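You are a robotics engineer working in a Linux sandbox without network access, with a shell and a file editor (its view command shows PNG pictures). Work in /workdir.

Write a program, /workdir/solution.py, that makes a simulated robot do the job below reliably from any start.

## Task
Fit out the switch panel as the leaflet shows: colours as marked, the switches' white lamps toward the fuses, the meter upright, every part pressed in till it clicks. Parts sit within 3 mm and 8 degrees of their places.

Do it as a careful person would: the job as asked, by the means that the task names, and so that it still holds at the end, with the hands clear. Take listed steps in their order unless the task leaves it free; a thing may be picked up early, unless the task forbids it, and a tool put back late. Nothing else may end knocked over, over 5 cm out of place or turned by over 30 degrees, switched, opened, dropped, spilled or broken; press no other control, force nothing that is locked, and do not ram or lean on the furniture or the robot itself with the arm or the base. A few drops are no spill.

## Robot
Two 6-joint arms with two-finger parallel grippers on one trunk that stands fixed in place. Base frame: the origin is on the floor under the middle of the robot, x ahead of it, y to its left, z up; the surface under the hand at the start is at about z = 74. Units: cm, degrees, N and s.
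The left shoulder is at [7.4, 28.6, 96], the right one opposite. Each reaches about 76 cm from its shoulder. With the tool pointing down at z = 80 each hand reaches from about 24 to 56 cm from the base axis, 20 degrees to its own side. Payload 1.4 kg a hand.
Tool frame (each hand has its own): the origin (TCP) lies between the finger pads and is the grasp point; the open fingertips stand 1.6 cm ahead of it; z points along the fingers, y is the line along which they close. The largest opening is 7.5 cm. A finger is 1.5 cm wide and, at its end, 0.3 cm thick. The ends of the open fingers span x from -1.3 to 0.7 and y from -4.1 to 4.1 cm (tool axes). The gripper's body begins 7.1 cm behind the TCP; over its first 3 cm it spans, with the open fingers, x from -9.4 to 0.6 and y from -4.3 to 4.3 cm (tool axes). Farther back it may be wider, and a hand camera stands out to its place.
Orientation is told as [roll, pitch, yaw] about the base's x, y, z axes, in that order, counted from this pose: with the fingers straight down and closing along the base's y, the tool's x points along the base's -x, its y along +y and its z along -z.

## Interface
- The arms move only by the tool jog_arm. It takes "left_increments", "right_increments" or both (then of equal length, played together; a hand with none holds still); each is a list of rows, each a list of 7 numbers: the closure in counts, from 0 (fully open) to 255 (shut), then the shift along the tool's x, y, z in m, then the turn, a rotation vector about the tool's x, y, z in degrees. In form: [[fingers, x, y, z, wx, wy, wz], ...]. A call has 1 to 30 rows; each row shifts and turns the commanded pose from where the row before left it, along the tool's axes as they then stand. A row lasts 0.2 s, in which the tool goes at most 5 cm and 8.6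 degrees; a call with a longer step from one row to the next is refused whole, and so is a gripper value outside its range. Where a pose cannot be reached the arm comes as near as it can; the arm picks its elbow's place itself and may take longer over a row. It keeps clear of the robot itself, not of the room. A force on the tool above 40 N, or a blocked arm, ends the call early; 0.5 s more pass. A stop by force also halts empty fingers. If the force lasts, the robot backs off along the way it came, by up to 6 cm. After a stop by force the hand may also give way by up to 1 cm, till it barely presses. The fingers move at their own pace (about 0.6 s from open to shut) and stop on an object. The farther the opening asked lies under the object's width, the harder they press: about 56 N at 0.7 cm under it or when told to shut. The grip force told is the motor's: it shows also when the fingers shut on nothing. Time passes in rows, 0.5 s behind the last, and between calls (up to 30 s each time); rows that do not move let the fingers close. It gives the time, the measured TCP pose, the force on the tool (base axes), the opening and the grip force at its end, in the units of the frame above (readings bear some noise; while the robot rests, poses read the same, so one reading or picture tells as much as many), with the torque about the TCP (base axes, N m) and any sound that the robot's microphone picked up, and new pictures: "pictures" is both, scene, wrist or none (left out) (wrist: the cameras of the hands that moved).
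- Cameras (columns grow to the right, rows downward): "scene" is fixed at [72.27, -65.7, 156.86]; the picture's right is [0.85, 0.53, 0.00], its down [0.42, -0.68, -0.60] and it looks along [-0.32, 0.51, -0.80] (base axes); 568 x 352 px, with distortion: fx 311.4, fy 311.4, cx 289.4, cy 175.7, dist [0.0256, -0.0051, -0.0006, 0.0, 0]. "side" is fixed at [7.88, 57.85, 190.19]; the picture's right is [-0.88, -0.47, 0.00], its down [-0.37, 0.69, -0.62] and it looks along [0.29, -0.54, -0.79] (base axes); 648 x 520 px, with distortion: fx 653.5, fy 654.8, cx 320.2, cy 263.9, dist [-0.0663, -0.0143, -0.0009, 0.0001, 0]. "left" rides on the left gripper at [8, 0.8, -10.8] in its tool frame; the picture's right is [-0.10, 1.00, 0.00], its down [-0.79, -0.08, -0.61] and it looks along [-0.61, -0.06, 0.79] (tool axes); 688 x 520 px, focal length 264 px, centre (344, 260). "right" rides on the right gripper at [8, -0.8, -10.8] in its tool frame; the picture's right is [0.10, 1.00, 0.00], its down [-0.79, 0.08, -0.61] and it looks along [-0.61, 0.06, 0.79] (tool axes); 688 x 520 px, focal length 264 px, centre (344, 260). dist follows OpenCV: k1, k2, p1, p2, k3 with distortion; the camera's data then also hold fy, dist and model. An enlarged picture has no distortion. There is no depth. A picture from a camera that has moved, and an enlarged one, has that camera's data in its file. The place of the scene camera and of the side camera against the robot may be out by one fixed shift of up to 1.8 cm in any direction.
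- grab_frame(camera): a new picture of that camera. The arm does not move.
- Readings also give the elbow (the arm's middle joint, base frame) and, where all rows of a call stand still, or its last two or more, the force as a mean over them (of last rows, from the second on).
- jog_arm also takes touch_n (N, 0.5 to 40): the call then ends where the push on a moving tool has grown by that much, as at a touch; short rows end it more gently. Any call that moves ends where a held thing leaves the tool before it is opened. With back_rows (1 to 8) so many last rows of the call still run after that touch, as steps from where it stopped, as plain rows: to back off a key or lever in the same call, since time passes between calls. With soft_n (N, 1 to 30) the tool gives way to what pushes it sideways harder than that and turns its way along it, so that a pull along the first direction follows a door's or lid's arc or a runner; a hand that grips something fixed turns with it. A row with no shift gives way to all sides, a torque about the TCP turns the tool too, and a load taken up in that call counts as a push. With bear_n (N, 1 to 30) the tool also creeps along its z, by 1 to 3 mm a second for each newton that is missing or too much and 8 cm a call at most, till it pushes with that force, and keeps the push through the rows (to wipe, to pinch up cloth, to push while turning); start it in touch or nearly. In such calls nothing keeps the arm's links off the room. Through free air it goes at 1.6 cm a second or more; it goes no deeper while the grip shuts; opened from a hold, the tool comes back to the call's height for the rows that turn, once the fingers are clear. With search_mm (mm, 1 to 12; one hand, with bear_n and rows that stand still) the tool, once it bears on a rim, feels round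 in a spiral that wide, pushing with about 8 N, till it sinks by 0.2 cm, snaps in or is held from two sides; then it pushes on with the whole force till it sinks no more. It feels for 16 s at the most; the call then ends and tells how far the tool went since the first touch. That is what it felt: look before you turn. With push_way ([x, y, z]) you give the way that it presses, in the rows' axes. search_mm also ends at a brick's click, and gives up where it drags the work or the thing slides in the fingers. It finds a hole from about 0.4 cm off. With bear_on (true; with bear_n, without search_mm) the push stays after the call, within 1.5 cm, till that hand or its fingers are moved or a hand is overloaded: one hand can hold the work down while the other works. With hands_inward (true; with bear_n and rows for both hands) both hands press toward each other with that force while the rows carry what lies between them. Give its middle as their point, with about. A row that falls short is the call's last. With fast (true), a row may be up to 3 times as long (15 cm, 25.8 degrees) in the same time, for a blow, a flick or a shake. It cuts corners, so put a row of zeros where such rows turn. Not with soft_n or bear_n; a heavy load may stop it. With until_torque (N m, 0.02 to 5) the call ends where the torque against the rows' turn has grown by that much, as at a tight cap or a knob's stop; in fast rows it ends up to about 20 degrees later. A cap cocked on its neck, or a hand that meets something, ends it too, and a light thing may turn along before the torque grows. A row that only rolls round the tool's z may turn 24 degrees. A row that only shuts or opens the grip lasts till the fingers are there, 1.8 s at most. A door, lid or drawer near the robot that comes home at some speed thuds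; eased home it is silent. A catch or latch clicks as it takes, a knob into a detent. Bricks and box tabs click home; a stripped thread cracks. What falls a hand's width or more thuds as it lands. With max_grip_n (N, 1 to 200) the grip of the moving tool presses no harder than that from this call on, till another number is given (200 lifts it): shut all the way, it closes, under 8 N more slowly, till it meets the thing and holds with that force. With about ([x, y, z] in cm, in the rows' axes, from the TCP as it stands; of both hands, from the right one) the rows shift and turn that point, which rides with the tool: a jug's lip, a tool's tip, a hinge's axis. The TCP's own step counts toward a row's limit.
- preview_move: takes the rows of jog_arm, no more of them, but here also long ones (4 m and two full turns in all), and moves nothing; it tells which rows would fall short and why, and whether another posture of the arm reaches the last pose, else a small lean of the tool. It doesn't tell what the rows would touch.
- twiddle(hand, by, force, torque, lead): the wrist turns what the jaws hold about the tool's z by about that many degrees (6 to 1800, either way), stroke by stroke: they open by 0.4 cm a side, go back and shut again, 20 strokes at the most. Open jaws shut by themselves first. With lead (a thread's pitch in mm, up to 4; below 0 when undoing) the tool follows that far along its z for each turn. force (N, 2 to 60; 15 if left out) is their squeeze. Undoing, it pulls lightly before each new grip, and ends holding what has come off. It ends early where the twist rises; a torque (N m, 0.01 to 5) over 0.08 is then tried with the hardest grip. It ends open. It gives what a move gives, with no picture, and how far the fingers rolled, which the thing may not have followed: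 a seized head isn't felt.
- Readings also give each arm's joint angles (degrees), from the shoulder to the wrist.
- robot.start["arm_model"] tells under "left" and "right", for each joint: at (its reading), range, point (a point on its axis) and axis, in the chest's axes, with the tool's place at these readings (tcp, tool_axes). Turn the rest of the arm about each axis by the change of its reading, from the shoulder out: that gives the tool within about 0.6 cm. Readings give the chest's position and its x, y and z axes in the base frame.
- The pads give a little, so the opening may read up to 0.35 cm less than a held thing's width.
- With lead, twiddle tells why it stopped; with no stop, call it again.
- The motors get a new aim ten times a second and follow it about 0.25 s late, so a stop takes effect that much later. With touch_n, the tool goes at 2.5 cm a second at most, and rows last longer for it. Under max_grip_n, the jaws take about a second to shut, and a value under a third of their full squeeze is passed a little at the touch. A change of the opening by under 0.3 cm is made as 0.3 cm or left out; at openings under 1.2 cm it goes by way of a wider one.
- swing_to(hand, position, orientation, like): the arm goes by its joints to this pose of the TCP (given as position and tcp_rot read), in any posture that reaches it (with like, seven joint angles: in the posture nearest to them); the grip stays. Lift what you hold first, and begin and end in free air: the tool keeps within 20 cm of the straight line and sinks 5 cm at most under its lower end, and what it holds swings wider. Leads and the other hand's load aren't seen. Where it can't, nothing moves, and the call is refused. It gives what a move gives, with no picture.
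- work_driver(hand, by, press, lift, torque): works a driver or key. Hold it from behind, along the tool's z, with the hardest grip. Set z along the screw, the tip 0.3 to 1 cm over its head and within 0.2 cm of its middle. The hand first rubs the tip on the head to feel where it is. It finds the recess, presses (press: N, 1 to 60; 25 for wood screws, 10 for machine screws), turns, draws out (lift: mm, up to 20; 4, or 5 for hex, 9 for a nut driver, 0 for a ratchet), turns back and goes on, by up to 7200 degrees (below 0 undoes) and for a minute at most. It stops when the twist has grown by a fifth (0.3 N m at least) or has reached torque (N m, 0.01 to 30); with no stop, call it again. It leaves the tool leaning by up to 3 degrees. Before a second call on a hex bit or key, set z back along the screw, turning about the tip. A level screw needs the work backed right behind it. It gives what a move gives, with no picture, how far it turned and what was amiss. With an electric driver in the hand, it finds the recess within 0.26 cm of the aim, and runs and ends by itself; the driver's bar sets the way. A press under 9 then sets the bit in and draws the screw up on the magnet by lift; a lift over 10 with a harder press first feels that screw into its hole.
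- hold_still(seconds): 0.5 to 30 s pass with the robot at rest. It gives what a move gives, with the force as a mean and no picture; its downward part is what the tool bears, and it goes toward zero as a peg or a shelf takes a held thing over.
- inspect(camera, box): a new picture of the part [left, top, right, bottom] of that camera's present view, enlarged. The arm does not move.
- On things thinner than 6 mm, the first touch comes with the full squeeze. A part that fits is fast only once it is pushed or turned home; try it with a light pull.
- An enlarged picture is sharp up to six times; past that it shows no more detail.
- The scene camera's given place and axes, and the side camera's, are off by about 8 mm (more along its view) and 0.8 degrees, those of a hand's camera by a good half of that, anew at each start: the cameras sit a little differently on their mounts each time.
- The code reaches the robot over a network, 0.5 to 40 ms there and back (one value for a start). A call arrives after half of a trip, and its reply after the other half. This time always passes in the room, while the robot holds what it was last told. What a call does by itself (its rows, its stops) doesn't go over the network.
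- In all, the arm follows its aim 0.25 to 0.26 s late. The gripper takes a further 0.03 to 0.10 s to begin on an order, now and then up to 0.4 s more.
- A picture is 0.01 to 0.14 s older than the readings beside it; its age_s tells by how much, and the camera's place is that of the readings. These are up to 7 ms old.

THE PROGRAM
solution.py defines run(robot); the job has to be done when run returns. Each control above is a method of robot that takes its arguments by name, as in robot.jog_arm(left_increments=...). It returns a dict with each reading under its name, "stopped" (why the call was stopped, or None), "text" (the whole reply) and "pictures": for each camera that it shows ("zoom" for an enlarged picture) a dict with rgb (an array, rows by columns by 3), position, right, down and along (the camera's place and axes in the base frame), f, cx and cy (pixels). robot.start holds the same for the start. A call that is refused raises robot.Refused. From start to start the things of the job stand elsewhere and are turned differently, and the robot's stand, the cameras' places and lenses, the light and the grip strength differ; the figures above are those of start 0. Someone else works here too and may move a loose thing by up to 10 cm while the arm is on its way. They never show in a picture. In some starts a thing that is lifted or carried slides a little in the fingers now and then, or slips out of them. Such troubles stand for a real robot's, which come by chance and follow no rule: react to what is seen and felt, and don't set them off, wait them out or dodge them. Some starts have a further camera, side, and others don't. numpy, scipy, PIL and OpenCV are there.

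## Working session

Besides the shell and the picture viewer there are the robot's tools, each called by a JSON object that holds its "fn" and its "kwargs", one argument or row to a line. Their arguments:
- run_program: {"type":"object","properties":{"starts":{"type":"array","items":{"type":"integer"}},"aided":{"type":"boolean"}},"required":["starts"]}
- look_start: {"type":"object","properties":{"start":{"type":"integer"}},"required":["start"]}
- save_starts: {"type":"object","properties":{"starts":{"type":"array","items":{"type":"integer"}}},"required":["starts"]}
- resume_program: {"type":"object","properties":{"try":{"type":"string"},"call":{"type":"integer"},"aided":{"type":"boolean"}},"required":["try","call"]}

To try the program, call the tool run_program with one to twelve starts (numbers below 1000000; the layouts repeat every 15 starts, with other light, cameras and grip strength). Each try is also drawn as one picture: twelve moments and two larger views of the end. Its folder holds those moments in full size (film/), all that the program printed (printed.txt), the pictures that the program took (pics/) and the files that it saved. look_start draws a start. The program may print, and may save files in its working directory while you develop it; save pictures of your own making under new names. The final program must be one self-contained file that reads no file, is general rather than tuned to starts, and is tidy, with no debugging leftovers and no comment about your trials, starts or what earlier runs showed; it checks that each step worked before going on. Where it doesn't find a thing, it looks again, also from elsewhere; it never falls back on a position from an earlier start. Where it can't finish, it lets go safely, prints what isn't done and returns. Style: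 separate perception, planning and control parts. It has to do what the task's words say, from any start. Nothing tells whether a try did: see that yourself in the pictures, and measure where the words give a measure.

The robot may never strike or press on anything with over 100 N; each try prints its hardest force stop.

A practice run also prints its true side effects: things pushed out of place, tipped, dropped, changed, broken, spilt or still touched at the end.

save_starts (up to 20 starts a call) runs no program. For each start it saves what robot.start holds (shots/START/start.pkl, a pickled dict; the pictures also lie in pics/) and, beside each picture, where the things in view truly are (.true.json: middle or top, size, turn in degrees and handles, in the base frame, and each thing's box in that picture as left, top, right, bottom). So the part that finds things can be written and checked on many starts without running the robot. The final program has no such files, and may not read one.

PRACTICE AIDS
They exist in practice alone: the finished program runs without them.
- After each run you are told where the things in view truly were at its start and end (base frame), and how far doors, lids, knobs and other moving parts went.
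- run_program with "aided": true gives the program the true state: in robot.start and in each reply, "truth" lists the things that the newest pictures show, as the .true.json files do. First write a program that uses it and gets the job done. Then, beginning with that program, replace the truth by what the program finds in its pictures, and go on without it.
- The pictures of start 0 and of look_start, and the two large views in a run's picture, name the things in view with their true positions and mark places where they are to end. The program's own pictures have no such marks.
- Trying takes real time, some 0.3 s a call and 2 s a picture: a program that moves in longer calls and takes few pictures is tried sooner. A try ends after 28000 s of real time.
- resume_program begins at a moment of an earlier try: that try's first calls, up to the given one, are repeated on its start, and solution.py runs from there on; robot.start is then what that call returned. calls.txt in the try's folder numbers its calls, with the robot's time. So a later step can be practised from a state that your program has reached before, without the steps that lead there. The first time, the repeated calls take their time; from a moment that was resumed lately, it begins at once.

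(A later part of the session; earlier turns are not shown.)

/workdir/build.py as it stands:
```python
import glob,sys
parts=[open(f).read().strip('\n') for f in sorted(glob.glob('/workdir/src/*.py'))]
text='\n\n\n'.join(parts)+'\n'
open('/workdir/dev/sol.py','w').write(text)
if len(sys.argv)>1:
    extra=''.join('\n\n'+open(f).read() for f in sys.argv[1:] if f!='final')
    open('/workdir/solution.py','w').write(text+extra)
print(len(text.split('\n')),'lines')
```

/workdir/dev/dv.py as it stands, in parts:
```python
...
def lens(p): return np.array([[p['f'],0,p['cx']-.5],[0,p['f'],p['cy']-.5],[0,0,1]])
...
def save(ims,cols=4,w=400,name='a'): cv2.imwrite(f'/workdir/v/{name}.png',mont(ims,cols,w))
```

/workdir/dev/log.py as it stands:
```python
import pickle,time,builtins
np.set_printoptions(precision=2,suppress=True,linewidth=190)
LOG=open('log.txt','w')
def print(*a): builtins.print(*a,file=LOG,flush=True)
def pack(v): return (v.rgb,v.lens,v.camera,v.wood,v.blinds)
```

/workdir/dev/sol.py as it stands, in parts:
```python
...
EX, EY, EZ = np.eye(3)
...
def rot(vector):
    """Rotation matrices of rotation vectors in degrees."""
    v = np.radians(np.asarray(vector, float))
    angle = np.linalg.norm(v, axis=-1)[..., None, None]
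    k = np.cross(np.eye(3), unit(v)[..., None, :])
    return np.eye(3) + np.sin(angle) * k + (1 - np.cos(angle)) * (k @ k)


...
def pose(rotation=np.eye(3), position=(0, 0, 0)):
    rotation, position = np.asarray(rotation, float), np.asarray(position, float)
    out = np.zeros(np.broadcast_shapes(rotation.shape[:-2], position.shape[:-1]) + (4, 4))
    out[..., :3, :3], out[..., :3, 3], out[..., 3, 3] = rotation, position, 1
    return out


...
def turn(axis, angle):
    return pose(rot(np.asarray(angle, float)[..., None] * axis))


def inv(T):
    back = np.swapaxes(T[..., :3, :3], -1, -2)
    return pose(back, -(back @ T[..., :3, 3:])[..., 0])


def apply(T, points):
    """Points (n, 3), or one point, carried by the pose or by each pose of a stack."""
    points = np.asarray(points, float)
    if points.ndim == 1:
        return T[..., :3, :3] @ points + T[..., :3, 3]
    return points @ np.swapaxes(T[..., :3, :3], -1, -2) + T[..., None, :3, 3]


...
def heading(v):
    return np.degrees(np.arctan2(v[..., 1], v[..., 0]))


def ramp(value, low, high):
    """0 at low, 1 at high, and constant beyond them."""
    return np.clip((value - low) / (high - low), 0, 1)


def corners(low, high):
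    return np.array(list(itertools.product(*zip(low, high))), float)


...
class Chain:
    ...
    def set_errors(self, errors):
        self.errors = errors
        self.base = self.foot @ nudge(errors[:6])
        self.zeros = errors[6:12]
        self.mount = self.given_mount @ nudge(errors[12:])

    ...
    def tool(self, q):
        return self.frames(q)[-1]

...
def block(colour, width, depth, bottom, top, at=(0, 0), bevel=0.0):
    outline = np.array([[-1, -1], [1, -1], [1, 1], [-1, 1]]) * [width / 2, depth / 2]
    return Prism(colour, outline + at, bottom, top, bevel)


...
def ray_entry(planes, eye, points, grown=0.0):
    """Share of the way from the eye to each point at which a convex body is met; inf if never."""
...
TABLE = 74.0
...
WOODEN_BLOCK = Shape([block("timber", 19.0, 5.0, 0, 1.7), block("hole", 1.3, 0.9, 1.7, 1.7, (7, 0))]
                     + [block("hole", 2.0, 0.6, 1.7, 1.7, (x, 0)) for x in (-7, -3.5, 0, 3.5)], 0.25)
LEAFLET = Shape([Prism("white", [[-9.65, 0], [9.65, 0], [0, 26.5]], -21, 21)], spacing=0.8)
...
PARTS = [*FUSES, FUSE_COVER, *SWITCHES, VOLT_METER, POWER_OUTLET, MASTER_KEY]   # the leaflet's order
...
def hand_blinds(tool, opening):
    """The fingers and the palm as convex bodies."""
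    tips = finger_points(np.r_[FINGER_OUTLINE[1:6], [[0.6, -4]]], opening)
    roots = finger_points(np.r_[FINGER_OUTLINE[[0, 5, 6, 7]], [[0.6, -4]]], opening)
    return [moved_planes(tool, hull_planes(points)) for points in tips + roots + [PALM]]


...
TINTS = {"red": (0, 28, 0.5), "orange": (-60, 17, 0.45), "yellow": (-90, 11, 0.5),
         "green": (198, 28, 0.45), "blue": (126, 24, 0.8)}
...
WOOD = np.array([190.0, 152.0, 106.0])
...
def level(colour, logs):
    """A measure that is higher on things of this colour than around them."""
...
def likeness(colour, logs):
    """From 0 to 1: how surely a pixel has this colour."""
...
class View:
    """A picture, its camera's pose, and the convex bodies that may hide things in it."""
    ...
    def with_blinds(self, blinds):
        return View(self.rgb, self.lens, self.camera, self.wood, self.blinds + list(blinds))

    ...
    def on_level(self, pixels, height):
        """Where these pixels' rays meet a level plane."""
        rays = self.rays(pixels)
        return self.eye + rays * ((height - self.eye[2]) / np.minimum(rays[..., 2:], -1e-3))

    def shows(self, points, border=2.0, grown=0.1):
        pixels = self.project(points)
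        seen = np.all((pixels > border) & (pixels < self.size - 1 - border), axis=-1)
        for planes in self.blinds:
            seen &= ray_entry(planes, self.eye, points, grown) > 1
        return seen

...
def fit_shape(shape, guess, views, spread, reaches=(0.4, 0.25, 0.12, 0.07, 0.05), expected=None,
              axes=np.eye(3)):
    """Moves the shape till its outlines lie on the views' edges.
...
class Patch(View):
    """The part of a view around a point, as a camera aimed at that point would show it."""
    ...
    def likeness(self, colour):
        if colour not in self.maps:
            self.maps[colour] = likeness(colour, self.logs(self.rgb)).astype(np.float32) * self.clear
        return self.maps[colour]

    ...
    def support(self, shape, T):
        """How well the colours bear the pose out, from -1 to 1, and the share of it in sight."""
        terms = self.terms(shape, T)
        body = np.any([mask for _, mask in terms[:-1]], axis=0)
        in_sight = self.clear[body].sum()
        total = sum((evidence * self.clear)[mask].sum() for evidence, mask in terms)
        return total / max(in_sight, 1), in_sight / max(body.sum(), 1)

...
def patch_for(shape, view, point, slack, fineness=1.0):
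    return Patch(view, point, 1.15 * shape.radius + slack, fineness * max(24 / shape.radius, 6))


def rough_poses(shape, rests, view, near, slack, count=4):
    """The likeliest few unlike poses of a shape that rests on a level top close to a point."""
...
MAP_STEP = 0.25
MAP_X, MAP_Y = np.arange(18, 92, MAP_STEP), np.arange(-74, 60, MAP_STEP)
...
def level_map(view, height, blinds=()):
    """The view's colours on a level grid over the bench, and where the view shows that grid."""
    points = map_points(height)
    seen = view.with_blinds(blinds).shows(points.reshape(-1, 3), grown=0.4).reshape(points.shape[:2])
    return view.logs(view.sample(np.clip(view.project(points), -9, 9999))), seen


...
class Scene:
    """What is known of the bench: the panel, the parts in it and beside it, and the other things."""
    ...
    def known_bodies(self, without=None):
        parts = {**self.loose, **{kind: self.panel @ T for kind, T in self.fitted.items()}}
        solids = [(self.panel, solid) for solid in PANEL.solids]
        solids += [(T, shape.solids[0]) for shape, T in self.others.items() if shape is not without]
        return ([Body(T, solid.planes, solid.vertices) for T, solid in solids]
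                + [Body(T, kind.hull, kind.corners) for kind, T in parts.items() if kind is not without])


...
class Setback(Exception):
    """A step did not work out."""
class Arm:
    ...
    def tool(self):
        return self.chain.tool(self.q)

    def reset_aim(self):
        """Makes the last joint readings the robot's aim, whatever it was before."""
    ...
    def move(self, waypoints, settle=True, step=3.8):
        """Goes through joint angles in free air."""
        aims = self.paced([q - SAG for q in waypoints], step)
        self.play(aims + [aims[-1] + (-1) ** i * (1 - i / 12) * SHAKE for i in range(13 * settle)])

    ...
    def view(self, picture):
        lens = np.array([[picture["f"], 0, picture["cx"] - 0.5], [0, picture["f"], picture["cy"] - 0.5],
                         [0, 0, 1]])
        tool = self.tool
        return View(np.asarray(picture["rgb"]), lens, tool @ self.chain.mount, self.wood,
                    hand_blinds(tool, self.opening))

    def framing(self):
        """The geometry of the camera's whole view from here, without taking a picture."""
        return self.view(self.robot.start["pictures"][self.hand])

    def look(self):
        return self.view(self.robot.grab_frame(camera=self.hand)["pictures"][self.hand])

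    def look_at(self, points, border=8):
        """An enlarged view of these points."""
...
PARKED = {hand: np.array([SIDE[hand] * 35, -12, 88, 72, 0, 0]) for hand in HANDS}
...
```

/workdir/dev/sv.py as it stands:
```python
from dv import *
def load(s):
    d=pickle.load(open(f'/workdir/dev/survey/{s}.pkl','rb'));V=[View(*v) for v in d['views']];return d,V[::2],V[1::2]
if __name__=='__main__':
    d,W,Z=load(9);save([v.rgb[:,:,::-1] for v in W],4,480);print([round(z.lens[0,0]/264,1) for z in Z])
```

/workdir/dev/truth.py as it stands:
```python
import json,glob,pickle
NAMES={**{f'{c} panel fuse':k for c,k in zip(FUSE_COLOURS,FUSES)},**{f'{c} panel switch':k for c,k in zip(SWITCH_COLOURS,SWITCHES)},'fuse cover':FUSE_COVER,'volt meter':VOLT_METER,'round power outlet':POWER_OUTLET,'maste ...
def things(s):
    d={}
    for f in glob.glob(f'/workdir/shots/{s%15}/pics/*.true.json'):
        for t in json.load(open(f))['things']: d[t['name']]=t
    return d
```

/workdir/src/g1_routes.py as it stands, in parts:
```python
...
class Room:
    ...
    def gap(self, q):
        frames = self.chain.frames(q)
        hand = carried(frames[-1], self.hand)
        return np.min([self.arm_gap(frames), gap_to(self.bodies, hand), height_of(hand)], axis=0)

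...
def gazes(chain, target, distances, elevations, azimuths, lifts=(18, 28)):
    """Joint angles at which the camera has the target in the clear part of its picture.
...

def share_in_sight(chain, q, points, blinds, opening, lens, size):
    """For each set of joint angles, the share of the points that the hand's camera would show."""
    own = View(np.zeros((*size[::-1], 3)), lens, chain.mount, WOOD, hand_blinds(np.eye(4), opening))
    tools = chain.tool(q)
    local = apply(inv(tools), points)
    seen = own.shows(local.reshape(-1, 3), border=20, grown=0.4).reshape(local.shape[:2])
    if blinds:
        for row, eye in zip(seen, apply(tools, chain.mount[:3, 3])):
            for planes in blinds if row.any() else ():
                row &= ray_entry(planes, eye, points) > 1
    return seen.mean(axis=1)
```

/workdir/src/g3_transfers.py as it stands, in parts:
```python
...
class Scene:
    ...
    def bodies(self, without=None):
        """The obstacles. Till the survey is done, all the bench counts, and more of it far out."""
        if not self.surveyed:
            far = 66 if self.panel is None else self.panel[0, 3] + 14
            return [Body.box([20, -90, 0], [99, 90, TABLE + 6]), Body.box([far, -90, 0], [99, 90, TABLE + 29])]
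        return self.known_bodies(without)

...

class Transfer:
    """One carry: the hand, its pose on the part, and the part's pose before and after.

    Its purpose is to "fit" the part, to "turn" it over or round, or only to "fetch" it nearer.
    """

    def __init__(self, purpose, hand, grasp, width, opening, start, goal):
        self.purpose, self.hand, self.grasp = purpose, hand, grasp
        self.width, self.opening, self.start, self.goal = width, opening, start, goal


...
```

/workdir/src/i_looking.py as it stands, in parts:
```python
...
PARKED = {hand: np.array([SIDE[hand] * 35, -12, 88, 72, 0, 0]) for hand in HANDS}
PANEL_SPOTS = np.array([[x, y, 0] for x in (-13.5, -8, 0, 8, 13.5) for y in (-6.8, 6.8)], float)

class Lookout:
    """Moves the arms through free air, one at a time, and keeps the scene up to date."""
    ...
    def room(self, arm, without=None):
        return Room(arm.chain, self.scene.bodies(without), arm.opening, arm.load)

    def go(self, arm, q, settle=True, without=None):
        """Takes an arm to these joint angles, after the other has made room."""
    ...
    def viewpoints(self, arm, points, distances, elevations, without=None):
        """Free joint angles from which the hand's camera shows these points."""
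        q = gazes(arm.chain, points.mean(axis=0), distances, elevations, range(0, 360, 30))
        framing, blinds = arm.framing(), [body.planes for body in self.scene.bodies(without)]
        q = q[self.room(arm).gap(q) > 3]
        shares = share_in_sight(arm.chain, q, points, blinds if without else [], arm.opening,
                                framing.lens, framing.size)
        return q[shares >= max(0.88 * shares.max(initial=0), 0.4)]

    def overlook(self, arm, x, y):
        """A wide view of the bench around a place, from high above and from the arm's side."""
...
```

View /workdir/v/a.png

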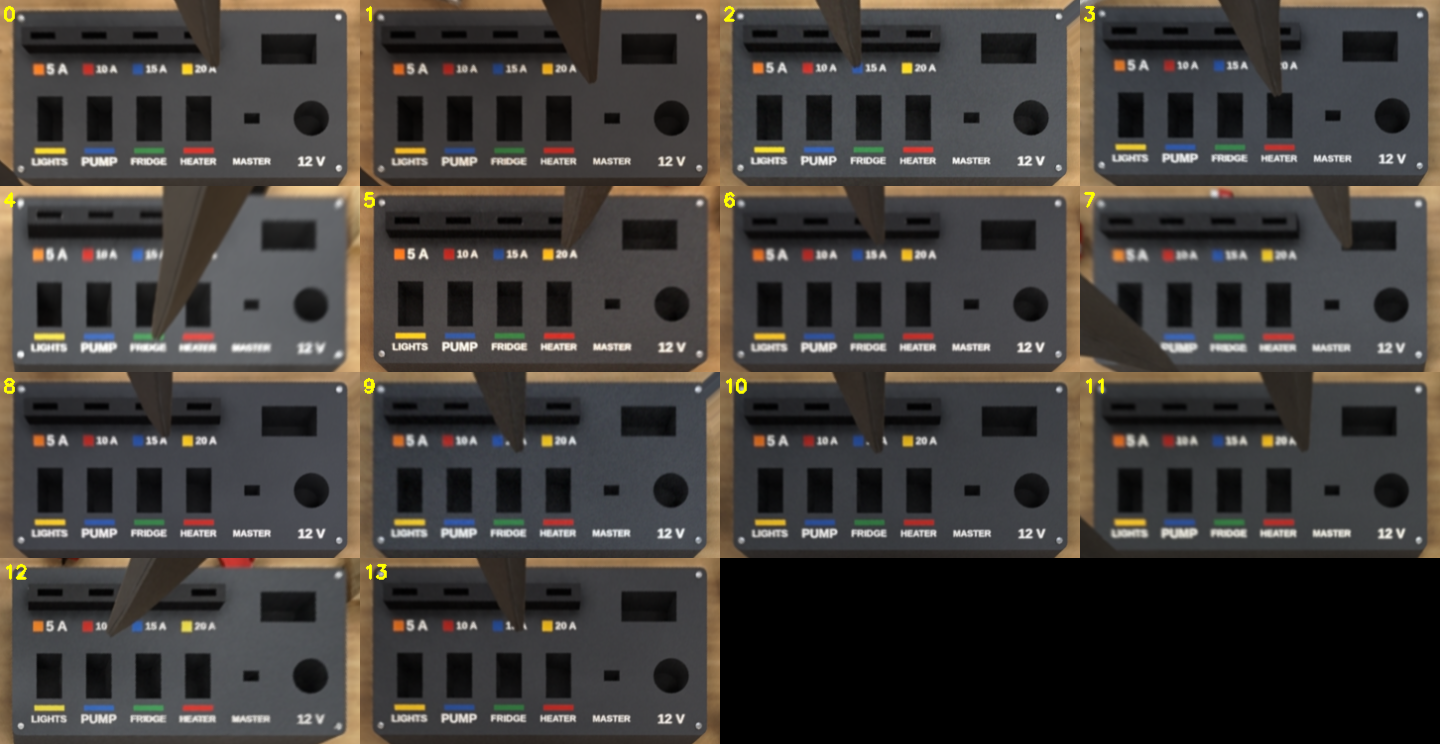

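```bash
cd /workdir && cat >> src/f2_finding.py <<'E'


def best_placement(evidence, pattern, radius, yaws):
    """The pose on the bench at which a pattern of weights, a function of x and y, scores best."""
    line = np.arange(-radius, radius + MAP_STEP / 2, MAP_STEP)
    grid = np.stack(np.broadcast_arrays(line[:, None], line, 0), axis=-1)
    placements = []
    for yaw in yaws:
        x, y, _ = np.moveaxis(grid @ rot(yaw * EZ), -1, 0)
        weights = pattern(x, y).astype(np.float32)
        scores = cv2.filter2D(evidence.astype(np.float32), -1, weights, borderType=cv2.BORDER_CONSTANT)
        cell = np.unravel_index(scores.argmax(), scores.shape)
        placements.append((scores[cell], pose(rot(yaw * EZ), [MAP_X[cell[0]], MAP_Y[cell[1]], TABLE])))
    return max(placements, key=lambda placement: placement[0])


def find_leaflet(views):
    """The pose of the leaflet, from where its front meets the wood in wide views; or None."""
    logs, seen = map(np.array, zip(*[level_map(view, TABLE) for view in views]))
    bare = (likeness("timber", logs) * seen).max(axis=0)
    depth, _, width = LEAFLET.high

    def pattern(x, y):
        inside = (np.abs(x + depth - 2) < 2) & (np.abs(y) < width)
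        around = (np.abs(x + depth - 0.5) < 3.5) & (np.abs(y) < width + 3) & ~inside
        return around / around.sum() - inside / inside.sum()

    score, T = best_placement((2 * bare - 1) * seen.any(axis=0), pattern, 28, np.arange(-45, 45, 1.0))
    return T @ turn(EX, 90) if score > 1.2 else None


def find_wooden_block(views, blinds):
    """The pose of the wooden block, from its row of dark slots in wide views; or None."""
    logs, seen = map(np.array, zip(*[level_map(view, TABLE + WOODEN_BLOCK.high[2], blinds) for view in views]))
    dark = (ramp(level("hole", logs), 0.1, 0.8) * seen).sum(axis=0) / np.maximum(seen.sum(axis=0), 1)

    def pattern(x, y):
        points = np.stack([x, y, np.ones_like(x)], axis=-1)
        top, *slots = [(points @ prism.planes[:4, [0, 1, 3]].T).max(axis=-1) < 0 for prism in WOODEN_BLOCK.prisms]
        slots = np.any(slots, axis=0)
        return slots / slots.sum() - 2 * (top & ~slots) / (top & ~slots).sum()

    score, T = best_placement(dark, pattern, 10, np.arange(0, 360, 2.0))
    return T if score > 0.2 else None
E
python3 build.py; cd dev; cat > q2.py <<'E'
from sv import *
exec(open('truth.py').read())
import sol
bp=sol.best_placement
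def spy(*a):
    r=bp(*a);print('  score %.2f'%r[0],end='');return r
sol.best_placement=spy
for s in range(14):
    d,W,Z=load(s);P=d['panel'];t=things(s);off=P[:2,3]-t['switch panel']['centre'][:2];t0=time.time()
    print(s,end='')
    L=find_leaflet([W[i] for i in(1,2,5,6)]);tl=t.get('panel leaflet')
    print(' L',None if L is None else (L[:2,3]-off,round(heading(L[:3,0])-90)),tl and (tl['centre'][:2],tl['yaw'],tl['size']),end='')
    sc=Scene();sc.panel=P
    if L is not None: sc.others[LEAFLET]=L
    B=find_wooden_block(W,[b.planes for b in sc.known_bodies()]);tb=t.get('fuse block')
    print(' B',None if B is None else (B[:2,3]-off,round(heading(B[:3,0]))),tb and (tb['centre'][:2],tb['yaw']),round(time.time()-t0,1))
E
python3 q2.py
```

```text
1745 lines
0  score 1.89 L (array([ 81.13, -11.51]), -93) None  score 0.35 B (array([ 46.13, -24.26]), 180) ([57.5, -36.2], -90.0) 3.9
1  score 1.87 L (array([ 78.76, -11.61]), -92) ([78.5, -11.2], -92.0, [42.0, 19.3, 26.5])  score 0.33 B (array([ 57.26, -36.36]), -90) ([57.5, -36.2], -90.0) 3.7
2  score 1.88 L (array([ 80.33, -17.69]), -89) None  score 0.40 B (array([ 46.08, -29.19]), 180) ([57.5, -41.2], -90.0) 3.8
3  score 1.81 L (array([79.23, -1.04]), -89) None  score 0.51 B (array([ 69.73, -13.29]), -88) ([57.5, -36.2], -90.0) 3.7
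4  score 1.78 L (array([87.28,  8.02]), -92) None  score 0.37 B (array([50.78, 19.27]), 180) None 3.5
5  score 1.88 L (array([80.54,  9.74]), -84) None  score 0.39 B (array([46.04, -4.26]), 180) None 3.5
6  score 1.87 L (array([ 80.76, -20.09]), -84) None  score 0.37 B (array([ 46.26, -29.34]), 180) ([57.5, -41.2], -90.0) 3.4
7  score 1.88 L (array([82.62,  0.26]), -92) None  score 0.28 B (array([ 57.37, -31.24]), -90) ([57.5, -31.2], -90.0) 3.5
8  score 1.88 L (array([ 81.77, -18.  ]), -88) None  score 0.41 B (array([ 57.52, -41.25]), -90) ([57.5, -41.2], -90.0) 3.5
9  score 1.89 L (array([ 81.1 , -21.03]), -92) None  score 0.36 B (array([ 49.6 , -29.28]), 0) ([55.9, -45.4], -82.0) 3.4
10  score 1.88 L (array([ 79.6 , -11.92]), -93) None  score 0.39 B (array([ 46.35, -29.17]), 180) ([57.5, -41.2], -90.0) 3.4
11  score 1.88 L (array([ 81.11, -20.28]), -94) None  score 0.39 B (array([ 46.11, -24.28]), 180) ([57.5, -36.2], -90.0) 3.6
12  score 1.91 L (array([80.67, 10.27]), -88) None  score 0.33 B (array([49.42, 14.27]), 0) ([57.5, -26.2], -90.0) 3.6
13  score 1.88 L (array([ 80.09, -17.39]), -94) None  score 0.32 B (array([ 50.09, -29.14]), 2) ([57.5, -41.2], -90.0) 3.5
```

```bash
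cd /workdir/dev; cat > q3.py <<'E'
from sv import *
ims=[]
for s in (0,3,4,7,9,12):
    d,W,Z=load(s);P=d['panel'];sc=Scene();sc.panel=P
    logs,seen=map(np.array,zip(*[level_map(v,TABLE+1.7,[b.planes for b in sc.known_bodies()]) for v in W]))
    m=(logs*seen[...,None]).sum(0)/np.maximum(seen.sum(0),1)[...,None]
    im=np.clip(np.exp(m)*(WOOD+12)-12,0,255)*seen.any(0)[...,None]
    ims.append(im.astype(np.uint8)[::-1,::-1,::-1].copy())
save(ims,2,700)
E
python3 q3.py
```

```text
(no output)
```

View /workdir/v/a.png

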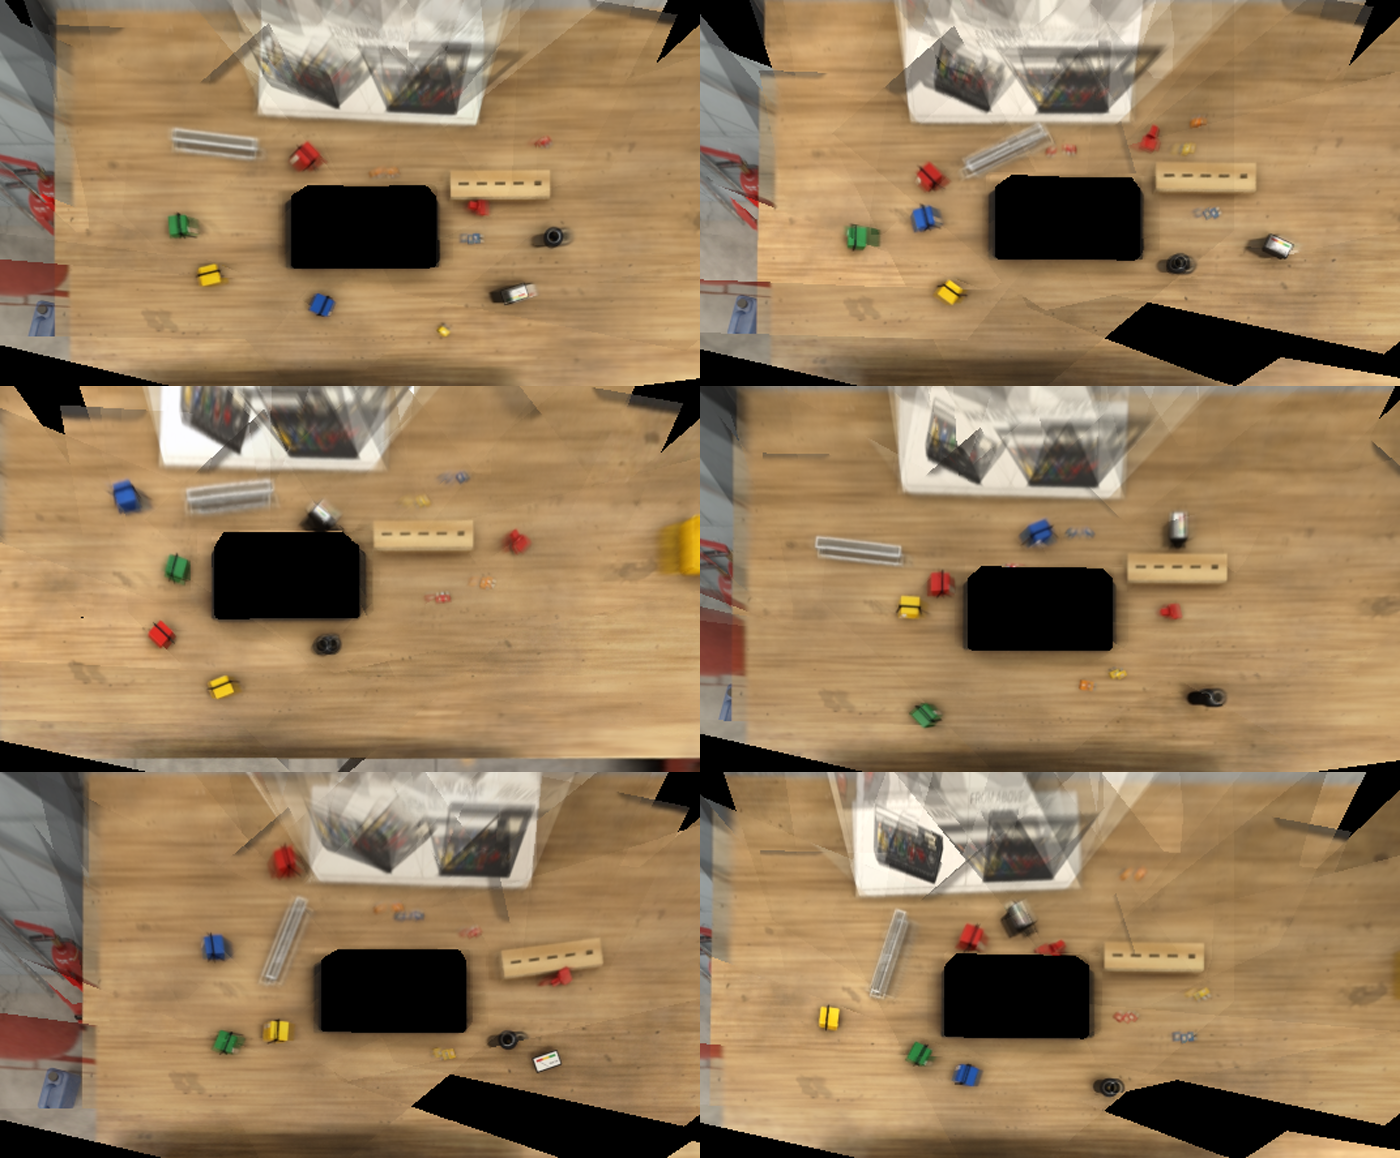

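```bash
cd /workdir && python3 - <<'E'
p='src/f2_finding.py';s=open(p).read()
s=s.replace("dark = (ramp(level(\"hole\", logs), 0.1, 0.8) * seen)","dark = (ramp(logs[..., 1], 0.1, -0.6) * seen)")
s=s.replace("""        return slots / slots.sum() - 2 * (top & ~slots) / (top & ~slots).sum()
""","""        rest = (top & ~slots) * (1 + 9 * (np.abs(y) < 0.3))
        return slots / slots.sum() - 1.5 * rest / rest.sum()
""")
open(p,'w').write(s)
E
python3 build.py; cd dev; python3 q2.py | sed 's/L (.*  score/ /'
```

```text
1746 lines
0  score 1.89   0.46 B (array([ 57.63, -36.26]), -90) ([57.5, -36.2], -90.0) 4.0
1  score 1.87   0.44 B (array([ 57.26, -36.36]), -90) ([57.5, -36.2], -90.0) 3.8
2  score 1.88   0.49 B (array([ 57.33, -41.19]), -90) ([57.5, -41.2], -90.0) 3.9
3  score 1.81   0.42 B (array([ 57.48, -36.54]), -90) ([57.5, -36.2], -90.0) 4.1
4  score 1.78   0.33 B (array([ 62.53, -21.23]), -90) None 4.1
5  score 1.88   0.38 B (array([ 57.29, -16.26]), 90) None 4.0
6  score 1.87   0.37 B (array([ 57.51, -41.34]), -90) ([57.5, -41.2], -90.0) 4.0
7  score 1.88   0.43 B (array([ 57.37, -31.24]), -90) ([57.5, -31.2], -90.0) 4.1
8  score 1.88   0.47 B (array([ 57.52, -41.25]), -90) ([57.5, -41.2], -90.0) 3.8
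9  score 1.89   0.42 B (array([ 55.85, -45.53]), -82) ([55.9, -45.4], -82.0) 3.7
10  score 1.88   0.37 B (array([ 57.6 , -41.17]), -90) ([57.5, -41.2], -90.0) 3.7
11  score 1.88   0.36 B (array([ 57.36, -36.28]), -90) ([57.5, -36.2], -90.0) 3.5
12  score 1.91   0.36 B (array([ 57.17, -26.48]), -92) ([57.5, -26.2], -90.0) 3.4
13  score 1.88   0.43 B (array([ 57.59, -41.14]), -90) ([57.5, -41.2], -90.0) 3.6
```

```bash
cd /workdir && cat >> src/f2_finding.py <<'E'


def find_blobs(view, colours, blinds):
    """The spots on the bench at which a wide view shows these colours: pairs of colour and place."""
    logs = view.logs(cv2.GaussianBlur(view.rgb.astype(np.float32), (0, 0), 0.7))
    blobs = []
    for colour in sorted(colours):
        pixels = np.argwhere(likeness(colour, logs) > 0.5)[:, ::-1]
        points = view.on_level(pixels, TABLE + 0.6)
        kept = (np.abs(points[:, 0] - 51) < 33) & (np.abs(points[:, 1] + 7) < 64)
        kept[kept] = view.with_blinds(blinds).shows(points[kept], grown=0.45)
        pixels, points = pixels[kept], points[kept]
        mask = np.zeros(view.rgb.shape[:2], np.uint8)
        mask[pixels[:, 1], pixels[:, 0]] = 1
        labels = cv2.connectedComponents(cv2.dilate(mask, np.ones((5, 5))))[1][pixels[:, 1], pixels[:, 0]]
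        depths = apply(inv(view.camera), points)[:, 2]
        areas = depths ** 3 / np.linalg.norm(points - view.eye, axis=1) / view.lens[0, 0] ** 2
        for label in np.unique(labels):
            area, spot = areas[labels == label].sum(), points[labels == label]
            if (0.35 if colour in TINTS else 1.5) < area < 70 and np.ptp(spot, axis=0).max() < 24:
                blobs.append((colour, spot.mean(axis=0)))
    return blobs
E
cat > dev/cache.py <<'E'
def cached(robot):
    for s in range(14):
        st=pickle.load(open(f'/workdir/shots/{s}/start.pkl','rb'))
        if np.allclose(st['right_position'],robot.start['right_position'],atol=.05) and np.allclose(st['left_position'],robot.start['left_position'],atol=.05):
            return s,pickle.load(open(f'/workdir/dev/survey/{s}.pkl','rb'))
def quick(L,robot):
    s,d=cached(robot)
    for h,a in L.arms.items():
        a.chain.set_errors(d['errors'][h]);a.wood=d['wood'][h];a.reset_aim();a.move([PARKED[h]],settle=False)
    L.scene.panel=d['panel'];return s,d
E
python3 build.py; cd dev; cat > q4.py <<'E'
from sv import *
exec(open('truth.py').read())
for s in range(14):
    d,W,Z=load(s);P=d['panel'];t=things(s);off=P[:2,3]-t['switch panel']['centre'][:2];t0=time.time()
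    sc=Scene();sc.panel=P;sc.others[LEAFLET]=find_leaflet([W[i] for i in(1,2,5,6)])
    bl=[b.planes for b in sc.known_bodies()];sc.others[WOODEN_BLOCK]=find_wooden_block(W,bl);bl=[b.planes for b in sc.known_bodies()]
    seen={n:0 for n in NAMES};false=[];t0=time.time()
    for i,v in enumerate(W):
        for c,p in find_blobs(v,{k.colour for k in PARTS},bl):
            ds={n:np.linalg.norm(p[:2]-off-t[n]['centre'][:2])-(5 if 'cover' in n else 0) for n in NAMES if n in t};n=min(ds,key=ds.get)
            if ds[n]<4:
                if c==NAMES[n].colour: seen[n]+=1
                elif c not in ('black','white'): false.append(f'{c}@{n.split()[0]}{n.split()[-1][:2]}')
            else: false.append(f'{c}{p[:2].round().astype(int)}')
    print(s,list(seen.values()),round(time.time()-t0,1),' '.join(false))
E
python3 q4.py
```

```text
1768 lines
0 [5, 3, 3, 1, 3, 3, 5, 6, 6, 3, 3, 5] 0.9 green@voltme black[57 53] black[72 53] black[82 52] white[65 52] white[77 52] red[38 53] white[ 69 -24] white[29 52] white[71  5] white[ 70 -17] black[80 51] black[58 55] black[60 51] black[76 53] red[56 51] red[61 55] white[50 54] white[58 54] white[67 54] black[33 52] black[52 55] blue[30 52] red[52 52] white[35 55] white[47 54]
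1 [3, 5, 4, 3, 6, 5, 4, 3, 6, 2, 4, 4] 0.9 green@voltme black[59 53] black[74 53] black[83 50] red[54 50] white[66 52] white[79 52] red[39 53] white[ 69 -26] white[28 52] white[ 44 -52] black[59 55] black[62 51] black[77 52] red[57 51] red[62 55] white[48 56] white[52 52] white[56 56] white[70 55] black[34 52] black[53 55] blue[30 52] red[52 52] white[35 55] white[48 54]
2 [2, 1, 4, 1, 5, 6, 7, 6, 9, 2, 4, 5] 1.0 green@voltme black[58 50] black[74 50] black[83 45] white[66 49] white[78 49] black[42 45] orange@yellowsw red[41 52] white[ 70 -27] white[ 70 -11] black[79 47] white[71 47] white[ 41 -61] black[58 53] black[65 47] red[55 47] red[62 53] white[59 52] black[33 46] black[33 50] black[52 52] black[70 46] blue[30 50] red[44 45] red[47 46] white[28 45]
3 [3, 5, 3, 3, 3, 6, 3, 5, 2, 3, 3, 4] 1.0 green@voltme white[68 -7] green@voltme black[59 53] black[74 53] red[53 50] white[56 51] white[67 52] white[78 52] red[38 51] white[ 70 -19] white[28 51] white[70 11] white[ 45 -55] black[60 55] black[76 52] red[57 51] red[63 55] white[51 53] white[60 54] white[68 53] black[34 52] black[54 56] blue[30 52] red[51 52]
4 [5, 5, 3, 4, 3, 5, 5, 3, 7, 6, 5, 6] 0.9 white[78 -4] white[78 -3] white[77 -4] black[19 -7] black[19  5] black[ 19 -65] white[78 -3] yellow[ 61 -71] white[78 25] white[78 25]
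5 [4, 0, 4, 4, 2, 3, 6, 5, 4, 3, 3, 8] 0.9 white[72 -7] yellow[ 53 -69] white[72 -5] yellow[ 53 -69] white[71 -5] white[68 19] white[21 39] black[ 81 -26] white[68 20] yellow[ 54 -69] white[67 27] white[71 -7]
6 [5, 2, 4, 3, 5, 4, 6, 6, 9, 2, 3, 2] 0.9 black[54 50] black[71 51] black[82 47] orange@yellowsw red[49 50] white[64 50] white[77 50] black[41 46] orange@yellowsw red[40 52] white[38 46] white[ 68 -12] black[79 48] white[70 48] black[57 54] black[50 -1] red[55 48] red[61 54] white[73 55] white[75  1] black[33 46] black[33 51] black[46 -1] black[53 54] black[76 46] blue[30 50] red[49 49] white[35 54] white[48 53] white[52 56]
7 [3, 0, 5, 2, 5, 7, 3, 6, 5, 5, 2, 5] 0.9 white[ 72 -13] black[56 55] black[72 56] black[83 55] red[50 56] white[72 -9] white[73 16] white[64 55] white[77 55] red[42 56] white[ 72 -18] white[21 42] white[73 10] white[29 55] white[73 16] white[ 72 -12] black[57 56] black[77 56] red[57 55] red[62 56] white[51 56] white[67 56] blue[30 56] red[54 56] white[37 56] white[48 56] white[ 72 -11]
8 [6, 3, 2, 3, 4, 6, 5, 5, 6, 8, 4, 1] 1.0 black[58 50] black[73 50] black[83 46] red[41 52] white[ 72 -29] white[71  0] white[38 46] white[ 71 -16] black[80 46] white[71 -6] black[58 53] black[51 -1] red[55 48] red[62 54] white[48 55] white[52 51] white[55 55] white[71 53] black[32 46] black[33 51] black[48 -1] black[53 54] black[77 46] blue[30 50] red[48 48] white[28 45] white[ 71 -18]
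9 [5, 5, 4, 3, 5, 5, 5, 5, 6, 1, 2, 3] 0.9 green@voltme black[58 50] black[74 50] black[83 45] red[52 47] white[69 50] white[79 49] black[42 45] red[41 52] white[ 71 -31] black[ 69 -37] white[ 71 -28] black[80 46] white[73 44] white[73 -6] black[58 53] black[51 -1] black[66 47] red[56 47] red[63 53] white[48 54] white[54 53] white[80  0] black[33 46] black[34 50] black[48 -1] black[52 53] blue[30 50] red[48 46] white[50 54]
10 [4, 4, 3, 3, 6, 8, 8, 4, 6, 2, 2, 3] 0.9 green@voltme white[70  2] black[58 50] black[73 51] black[83 46] white[54 48] black[41 45] red[40 52] white[ 69 -25] white[70  4] white[38 46] white[ 69 -15] black[80 46] white[70  1] black[59 54] black[60 47] black[71 48] red[55 48] red[62 54] white[59 52] black[33 46] black[33 50] black[51 53] blue[30 50] red[46 46]
11 [2, 4, 1, 0, 7, 4, 4, 2, 6, 3, 3, 2] 0.9 black[58 53] black[73 53] black[83 51] white[65 52] white[78 52] red[40 53] white[ 70 -30] white[20 38] white[28 52] white[ 71 -13] black[80 51] black[ 46 -34] white[72 -5] white[ 69 -36] black[59 55] black[60 51] black[77 52] red[56 51] red[62 55] white[50 53] white[59 54] white[67 54] black[31 50] black[32 54] blue[28 53] red[52 53]
12 [5, 5, 3, 4, 2, 3, 3, 6, 5, 6, 2, 7] 1.0 black[ 82 -59] white[71 -6] white[71 -3] white[68 -3] white[69 23] white[66 57] white[77 57] white[23 50] white[68  4] white[69 26] white[67 -5] white[69 27]
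13 [6, 4, 1, 5, 5, 6, 3, 5, 5, 3, 3, 5] 1.0 green@voltme black[57 50] black[72 51] black[82 47] white[65 50] white[77 50] black[40 46] red[39 52] white[ 68 -28] white[37 47] white[ 69 -12] black[79 48] white[70 47] white[70 -3] white[ 68 -32] black[58 54] black[60 48] black[74 49] red[55 48] red[61 54] white[50 52] white[58 52] black[32 47] black[32 52] black[52 55] black[75 47] blue[28 52] red[44 46] red[50 50] white[26 46] white[56 56]
```

```bash
cd /workdir/dev; cat > q5.py <<'E'
from sv import *
exec(open('truth.py').read())
ims=[]
for s,n in ((5,'red panel fuse'),(7,'red panel fuse'),(11,'yellow panel fuse'),(11,'blue panel fuse'),(2,'red panel fuse')):
    d,W,Z=load(s);P=d['panel'];t=things(s);off=P[:2,3]-t['switch panel']['centre'][:2];p=np.r_[t[n]['centre'][:2]+off,74.3];print(s,n,p,P[:2,3]);k=0
    for v in W:
        if v.shows(p[None])[0] and k<5:
            pa=Patch(v,p,4,20);im=pa.rgb.astype(np.uint8)[:,:,::-1].copy();l=pa.likeness(NAMES[n].colour);cv2.putText(im,f'{s} {(l>.5).sum()/400:.2f}',(3,15),0,.5,(0,255,255),1);ims.append(im);k+=1
    ims+=[np.zeros_like(ims[0])]*(5-k)
save(ims,5,200)
E
python3 q5.py
```

```text
5 red panel fuse [56.06 13.06 74.3 ] [47.46  9.76]
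7 red panel fuse [57.98 -0.26 74.3 ] [48.38 -5.26]
11 yellow panel fuse [ 61.69 -33.62  74.3 ] [ 47.89 -10.22]
11 blue panel fuse [ 32.09 -25.72  74.3 ] [ 47.89 -10.22]
2 red panel fuse [ 28.57 -31.06  74.3 ] [ 48.17 -15.56]
```

View /workdir/v/a.png

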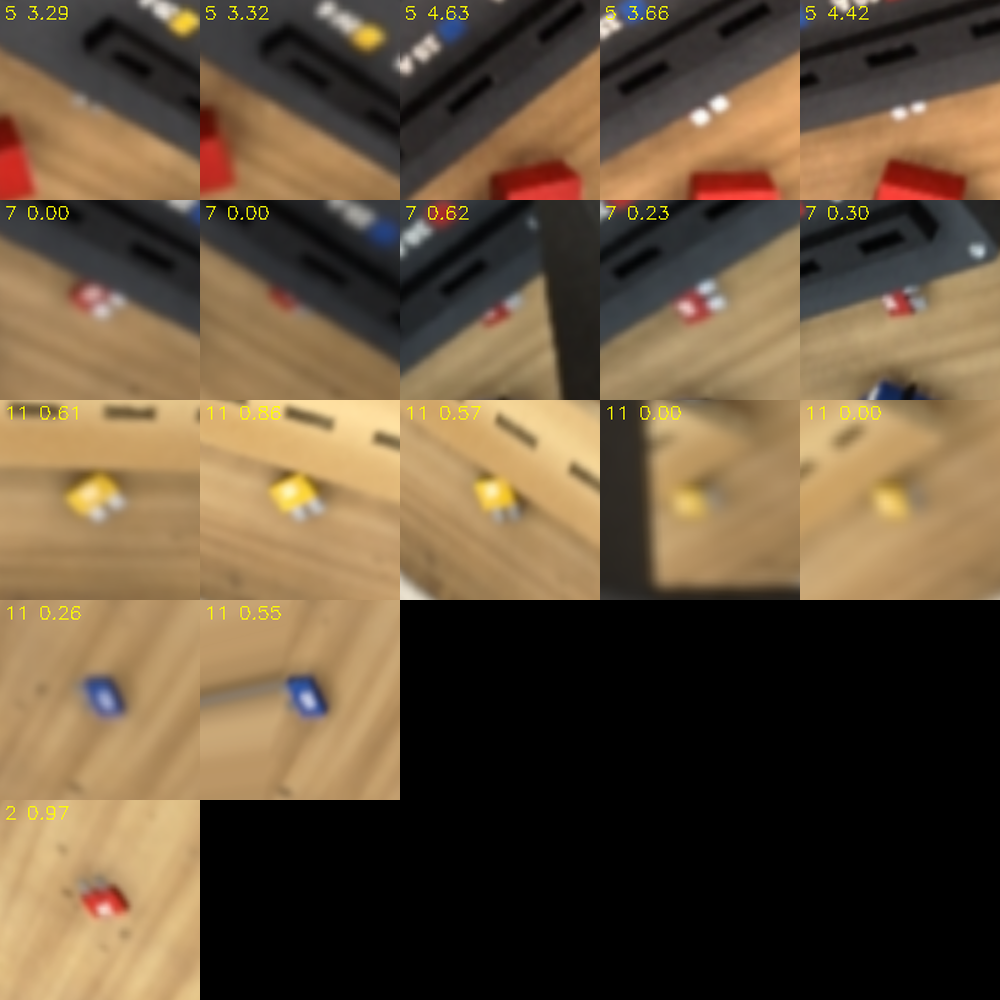

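```bash
cd /workdir && python3 - <<'E'
p='src/f2_finding.py';s=open(p).read()
i=s.index('def find_blobs')
s=s[:i]+'''def find_blobs(view, colours, blinds):
    """The spots amid the bench's wood where a wide view shows these colours: colour and place."""
    logs = view.logs(cv2.GaussianBlur(view.rgb.astype(np.float32), (0, 0), 0.7))
    view, wooden = view.with_blinds(blinds), likeness("timber", logs)
    blobs = []
    for colour in sorted(colours):
        pixels = np.argwhere(likeness(colour, logs) > 0.4)[:, ::-1]
        points = view.on_level(pixels, TABLE + 0.6)
        kept = np.all((points[:, :2] > [MAP_X[0], MAP_Y[0]]) & (points[:, :2] < [MAP_X[-1], MAP_Y[-1]]), axis=1)
        kept[kept] = view.shows(points[kept], grown=0.3)
        pixels, points = pixels[kept], points[kept]
        mask = np.zeros(view.rgb.shape[:2], np.uint8)
        mask[pixels[:, 1], pixels[:, 0]] = 1
        labels = cv2.connectedComponents(cv2.dilate(mask, np.ones((5, 5))))[1]
        depths = apply(inv(view.camera), points)[:, 2]
        areas = depths ** 3 / np.linalg.norm(points - view.eye, axis=1) / view.lens[0, 0] ** 2
        owners = labels[pixels[:, 1], pixels[:, 0]]
        for label in np.unique(owners):
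            area, spot = areas[owners == label].sum(), points[owners == label]
            if (0.2 if colour in TINTS else 1.5) < area < 70 and np.ptp(spot, axis=0).max() < 24:
                inner, outer = (cv2.dilate(np.uint8(labels == label), np.ones((n, n))) for n in (9, 17))
                if wooden[outer > inner].mean() > 0.3:
                    blobs.append((area, colour, spot.mean(axis=0)))
    return [blob[1:] for blob in sorted(blobs, key=lambda blob: (blob[1] not in TINTS, -blob[0]))]


class Finding:
    """A part's pose as fitted to a view, and how well outlines and colours bear it out."""

    def __init__(self, kind, fit, patch):
        self.kind, self.pose, self.fit = kind, fit.pose, fit
        self.support, self.in_sight = patch.support(kind.shape, fit.pose)
        self.score = (self.support + fit.share) / 2 * ramp(self.in_sight, 0.1, 0.5)


def refit(kind, guess, view, spread, reach=0.4, **options):
    reaches = [r for r in (0.7, 0.4, 0.25, 0.12, 0.07, 0.05) if r <= reach]
    fit = fit_shape(kind.shape, guess, [view], spread, reaches, **options)
    return Finding(kind, fit, patch_for(kind.shape, view, apply(fit.pose, kind.shape.centre), 0.3, 2))


def resting_findings(kind, view, near, slack):
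    """The likeliest poses of a part that rests on a level top close to a point, the best first."""
    guesses = rough_poses(kind.shape, kind.rests, view, near, slack, count=6)
    findings = [refit(kind, guess, view, [1.5, 1.5, 15, 1, 1, 0.1]) for guess in guesses]
    return sorted(findings, key=lambda finding: -finding.score)
'''
open(p,'w').write(s)
p='src/g1_routes.py';s=open(p).read()
i=s.index('def share_in_sight')
s=s[:i]+'''def in_sight(chain, q, points, blinds, opening, framing):
    """For each set of joint angles, which of the points the hand's camera would show."""
    own = View(framing.rgb, framing.lens, chain.mount, WOOD, hand_blinds(np.eye(4), opening))
    tools = chain.tool(q)
    local = apply(inv(tools), points)
    seen = own.shows(local.reshape(-1, 3), border=20, grown=0.4).reshape(local.shape[:2])
    for row, eye in zip(seen, apply(tools, chain.mount[:3, 3])):
        for planes in blinds:
            row[row] = ray_entry(planes, eye, points[row]) > 1
    return seen
'''
open(p,'w').write(s)
p='src/i_looking.py';s=open(p).read()
s=s.replace('''        framing, blinds = arm.framing(), [body.planes for body in self.scene.bodies(without)]
        q = q[self.room(arm).gap(q) > 3]
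        shares = share_in_sight(arm.chain, q, points, blinds if without else [], arm.opening,
                                framing.lens, framing.size)
''','''        q = q[self.room(arm).gap(q) > 3]
        blinds = self.scene.blinds(without) if without else []
        shares = in_sight(arm.chain, q, points, blinds, arm.opening, arm.framing()).mean(axis=1)
''')
s+='''
    def survey_furniture(self):
        """Finds the leaflet and the wooden block."""
        scene, views = self.scene, []
        for places in (((62, 32), (62, 5), (62, -15), (66, -45)), ((45, -45), (40, -10), (40, 5), (42, 35))):
            views += [self.overlook(self.arms["left" if y > 0 else "right"], x, y) for x, y in places]
            leaflet = find_leaflet(views)
            if leaflet is not None:
                scene.others[LEAFLET] = leaflet
                wooden_block = find_wooden_block(views, scene.blinds(without=WOODEN_BLOCK))
                if wooden_block is not None:
                    scene.others[WOODEN_BLOCK] = wooden_block
                    return
        if LEAFLET not in scene.others:
            raise Setback("the leaflet is not to be seen")

    def search_views(self, interest):
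        """Wide views, one after another, each of the most that is still of interest on the bench."""
        blinds, choices = self.scene.blinds(), []
        for arm in self.arms.values():
            foot = arm.chain.base[:3, 3]
            q = np.concatenate([gazes(arm.chain, np.array([x, foot[1] + y, TABLE]), [34], (55, 75), range(0, 360, 45), [18])
                                for x in (32, 44, 56, 66) for y in range(-30, 31, 12)])
            q = q[self.room(arm).gap(q) > 4]
            q = q[::len(q) // 250 + 1]
            eyes = apply(arm.chain.tool(q), arm.chain.mount[:3, 3])
            sights = (in_sight(arm.chain, q, BENCH, blinds, arm.opening, arm.framing())
                      * ramp(np.linalg.norm(BENCH - eyes[:, None], axis=2), 60, 38))
            choices += zip([arm] * len(q), q, sights)
        while True:
            arm, q, sight = max(choices, key=lambda choice: choice[2] @ interest * (1 + 0.4 * (choice[0] is self.active)))
            interest = interest * 0.05 ** sight
            try:
                self.go(arm, q)
                yield arm, arm.look()
            except Setback as setback:
                print(f"A viewpoint is left out: {setback}")
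                yield arm, None
'''
s=s.replace("PANEL_SPOTS =","BENCH = np.array([[x, y, TABLE + 0.3] for x in np.arange(24, 80, 1.5) for y in np.arange(-64, 48, 2.0)])\nPANEL_SPOTS =")
open(p,'w').write(s)
p='src/g3_transfers.py';s=open(p).read()
s=s.replace('''

class Transfer:''','''
    def blinds(self, without=None):
        return [body.planes for body in self.known_bodies(without)]


class Transfer:''')
open(p,'w').write(s)
E
cat > dev/y2.py <<'E'
def run(robot):
    L=Lookout(robot);s,d=quick(L,robot);t=time.time();L.survey_furniture();print('furn',time.time()-t);sc=L.scene
    sc.surveyed=True;sc.others['x']=None;del sc.others['x']
    out=[];n=0;done=[]
    for arm,v in L.search_views(np.ones(len(BENCH))):
        n+=1;print(n,arm.hand,v.eye,time.time()-t)
        bl=[b.planes for b in sc.known_bodies(WOODEN_BLOCK)];Z=[]
        for c,p in find_blobs(v,{k.colour for k in PARTS},bl):
            if sum(c==c2 and np.linalg.norm(p-p2)<3 for c2,p2 in done)>=2 or np.linalg.norm(p-v.eye)>58: continue
            done.append((c,p));r=10 if c=='white' else 4.2
            Z.append((c,p,pack(arm.look_at(p+corners([-r,-r,0],[r,r,1])))))
        out.append((pack(v),Z));print([(c,p[:2].round()) for c,p,_ in Z])
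        if n==10: break
    pickle.dump(dict(s=s,others=[sc.others.get(LEAFLET),sc.others.get(WOODEN_BLOCK)],out=out),open('zooms.pkl','wb'))
E
python3 build.py dev/log.py dev/cache.py dev/y2.py
```

```text
1834 lines
```

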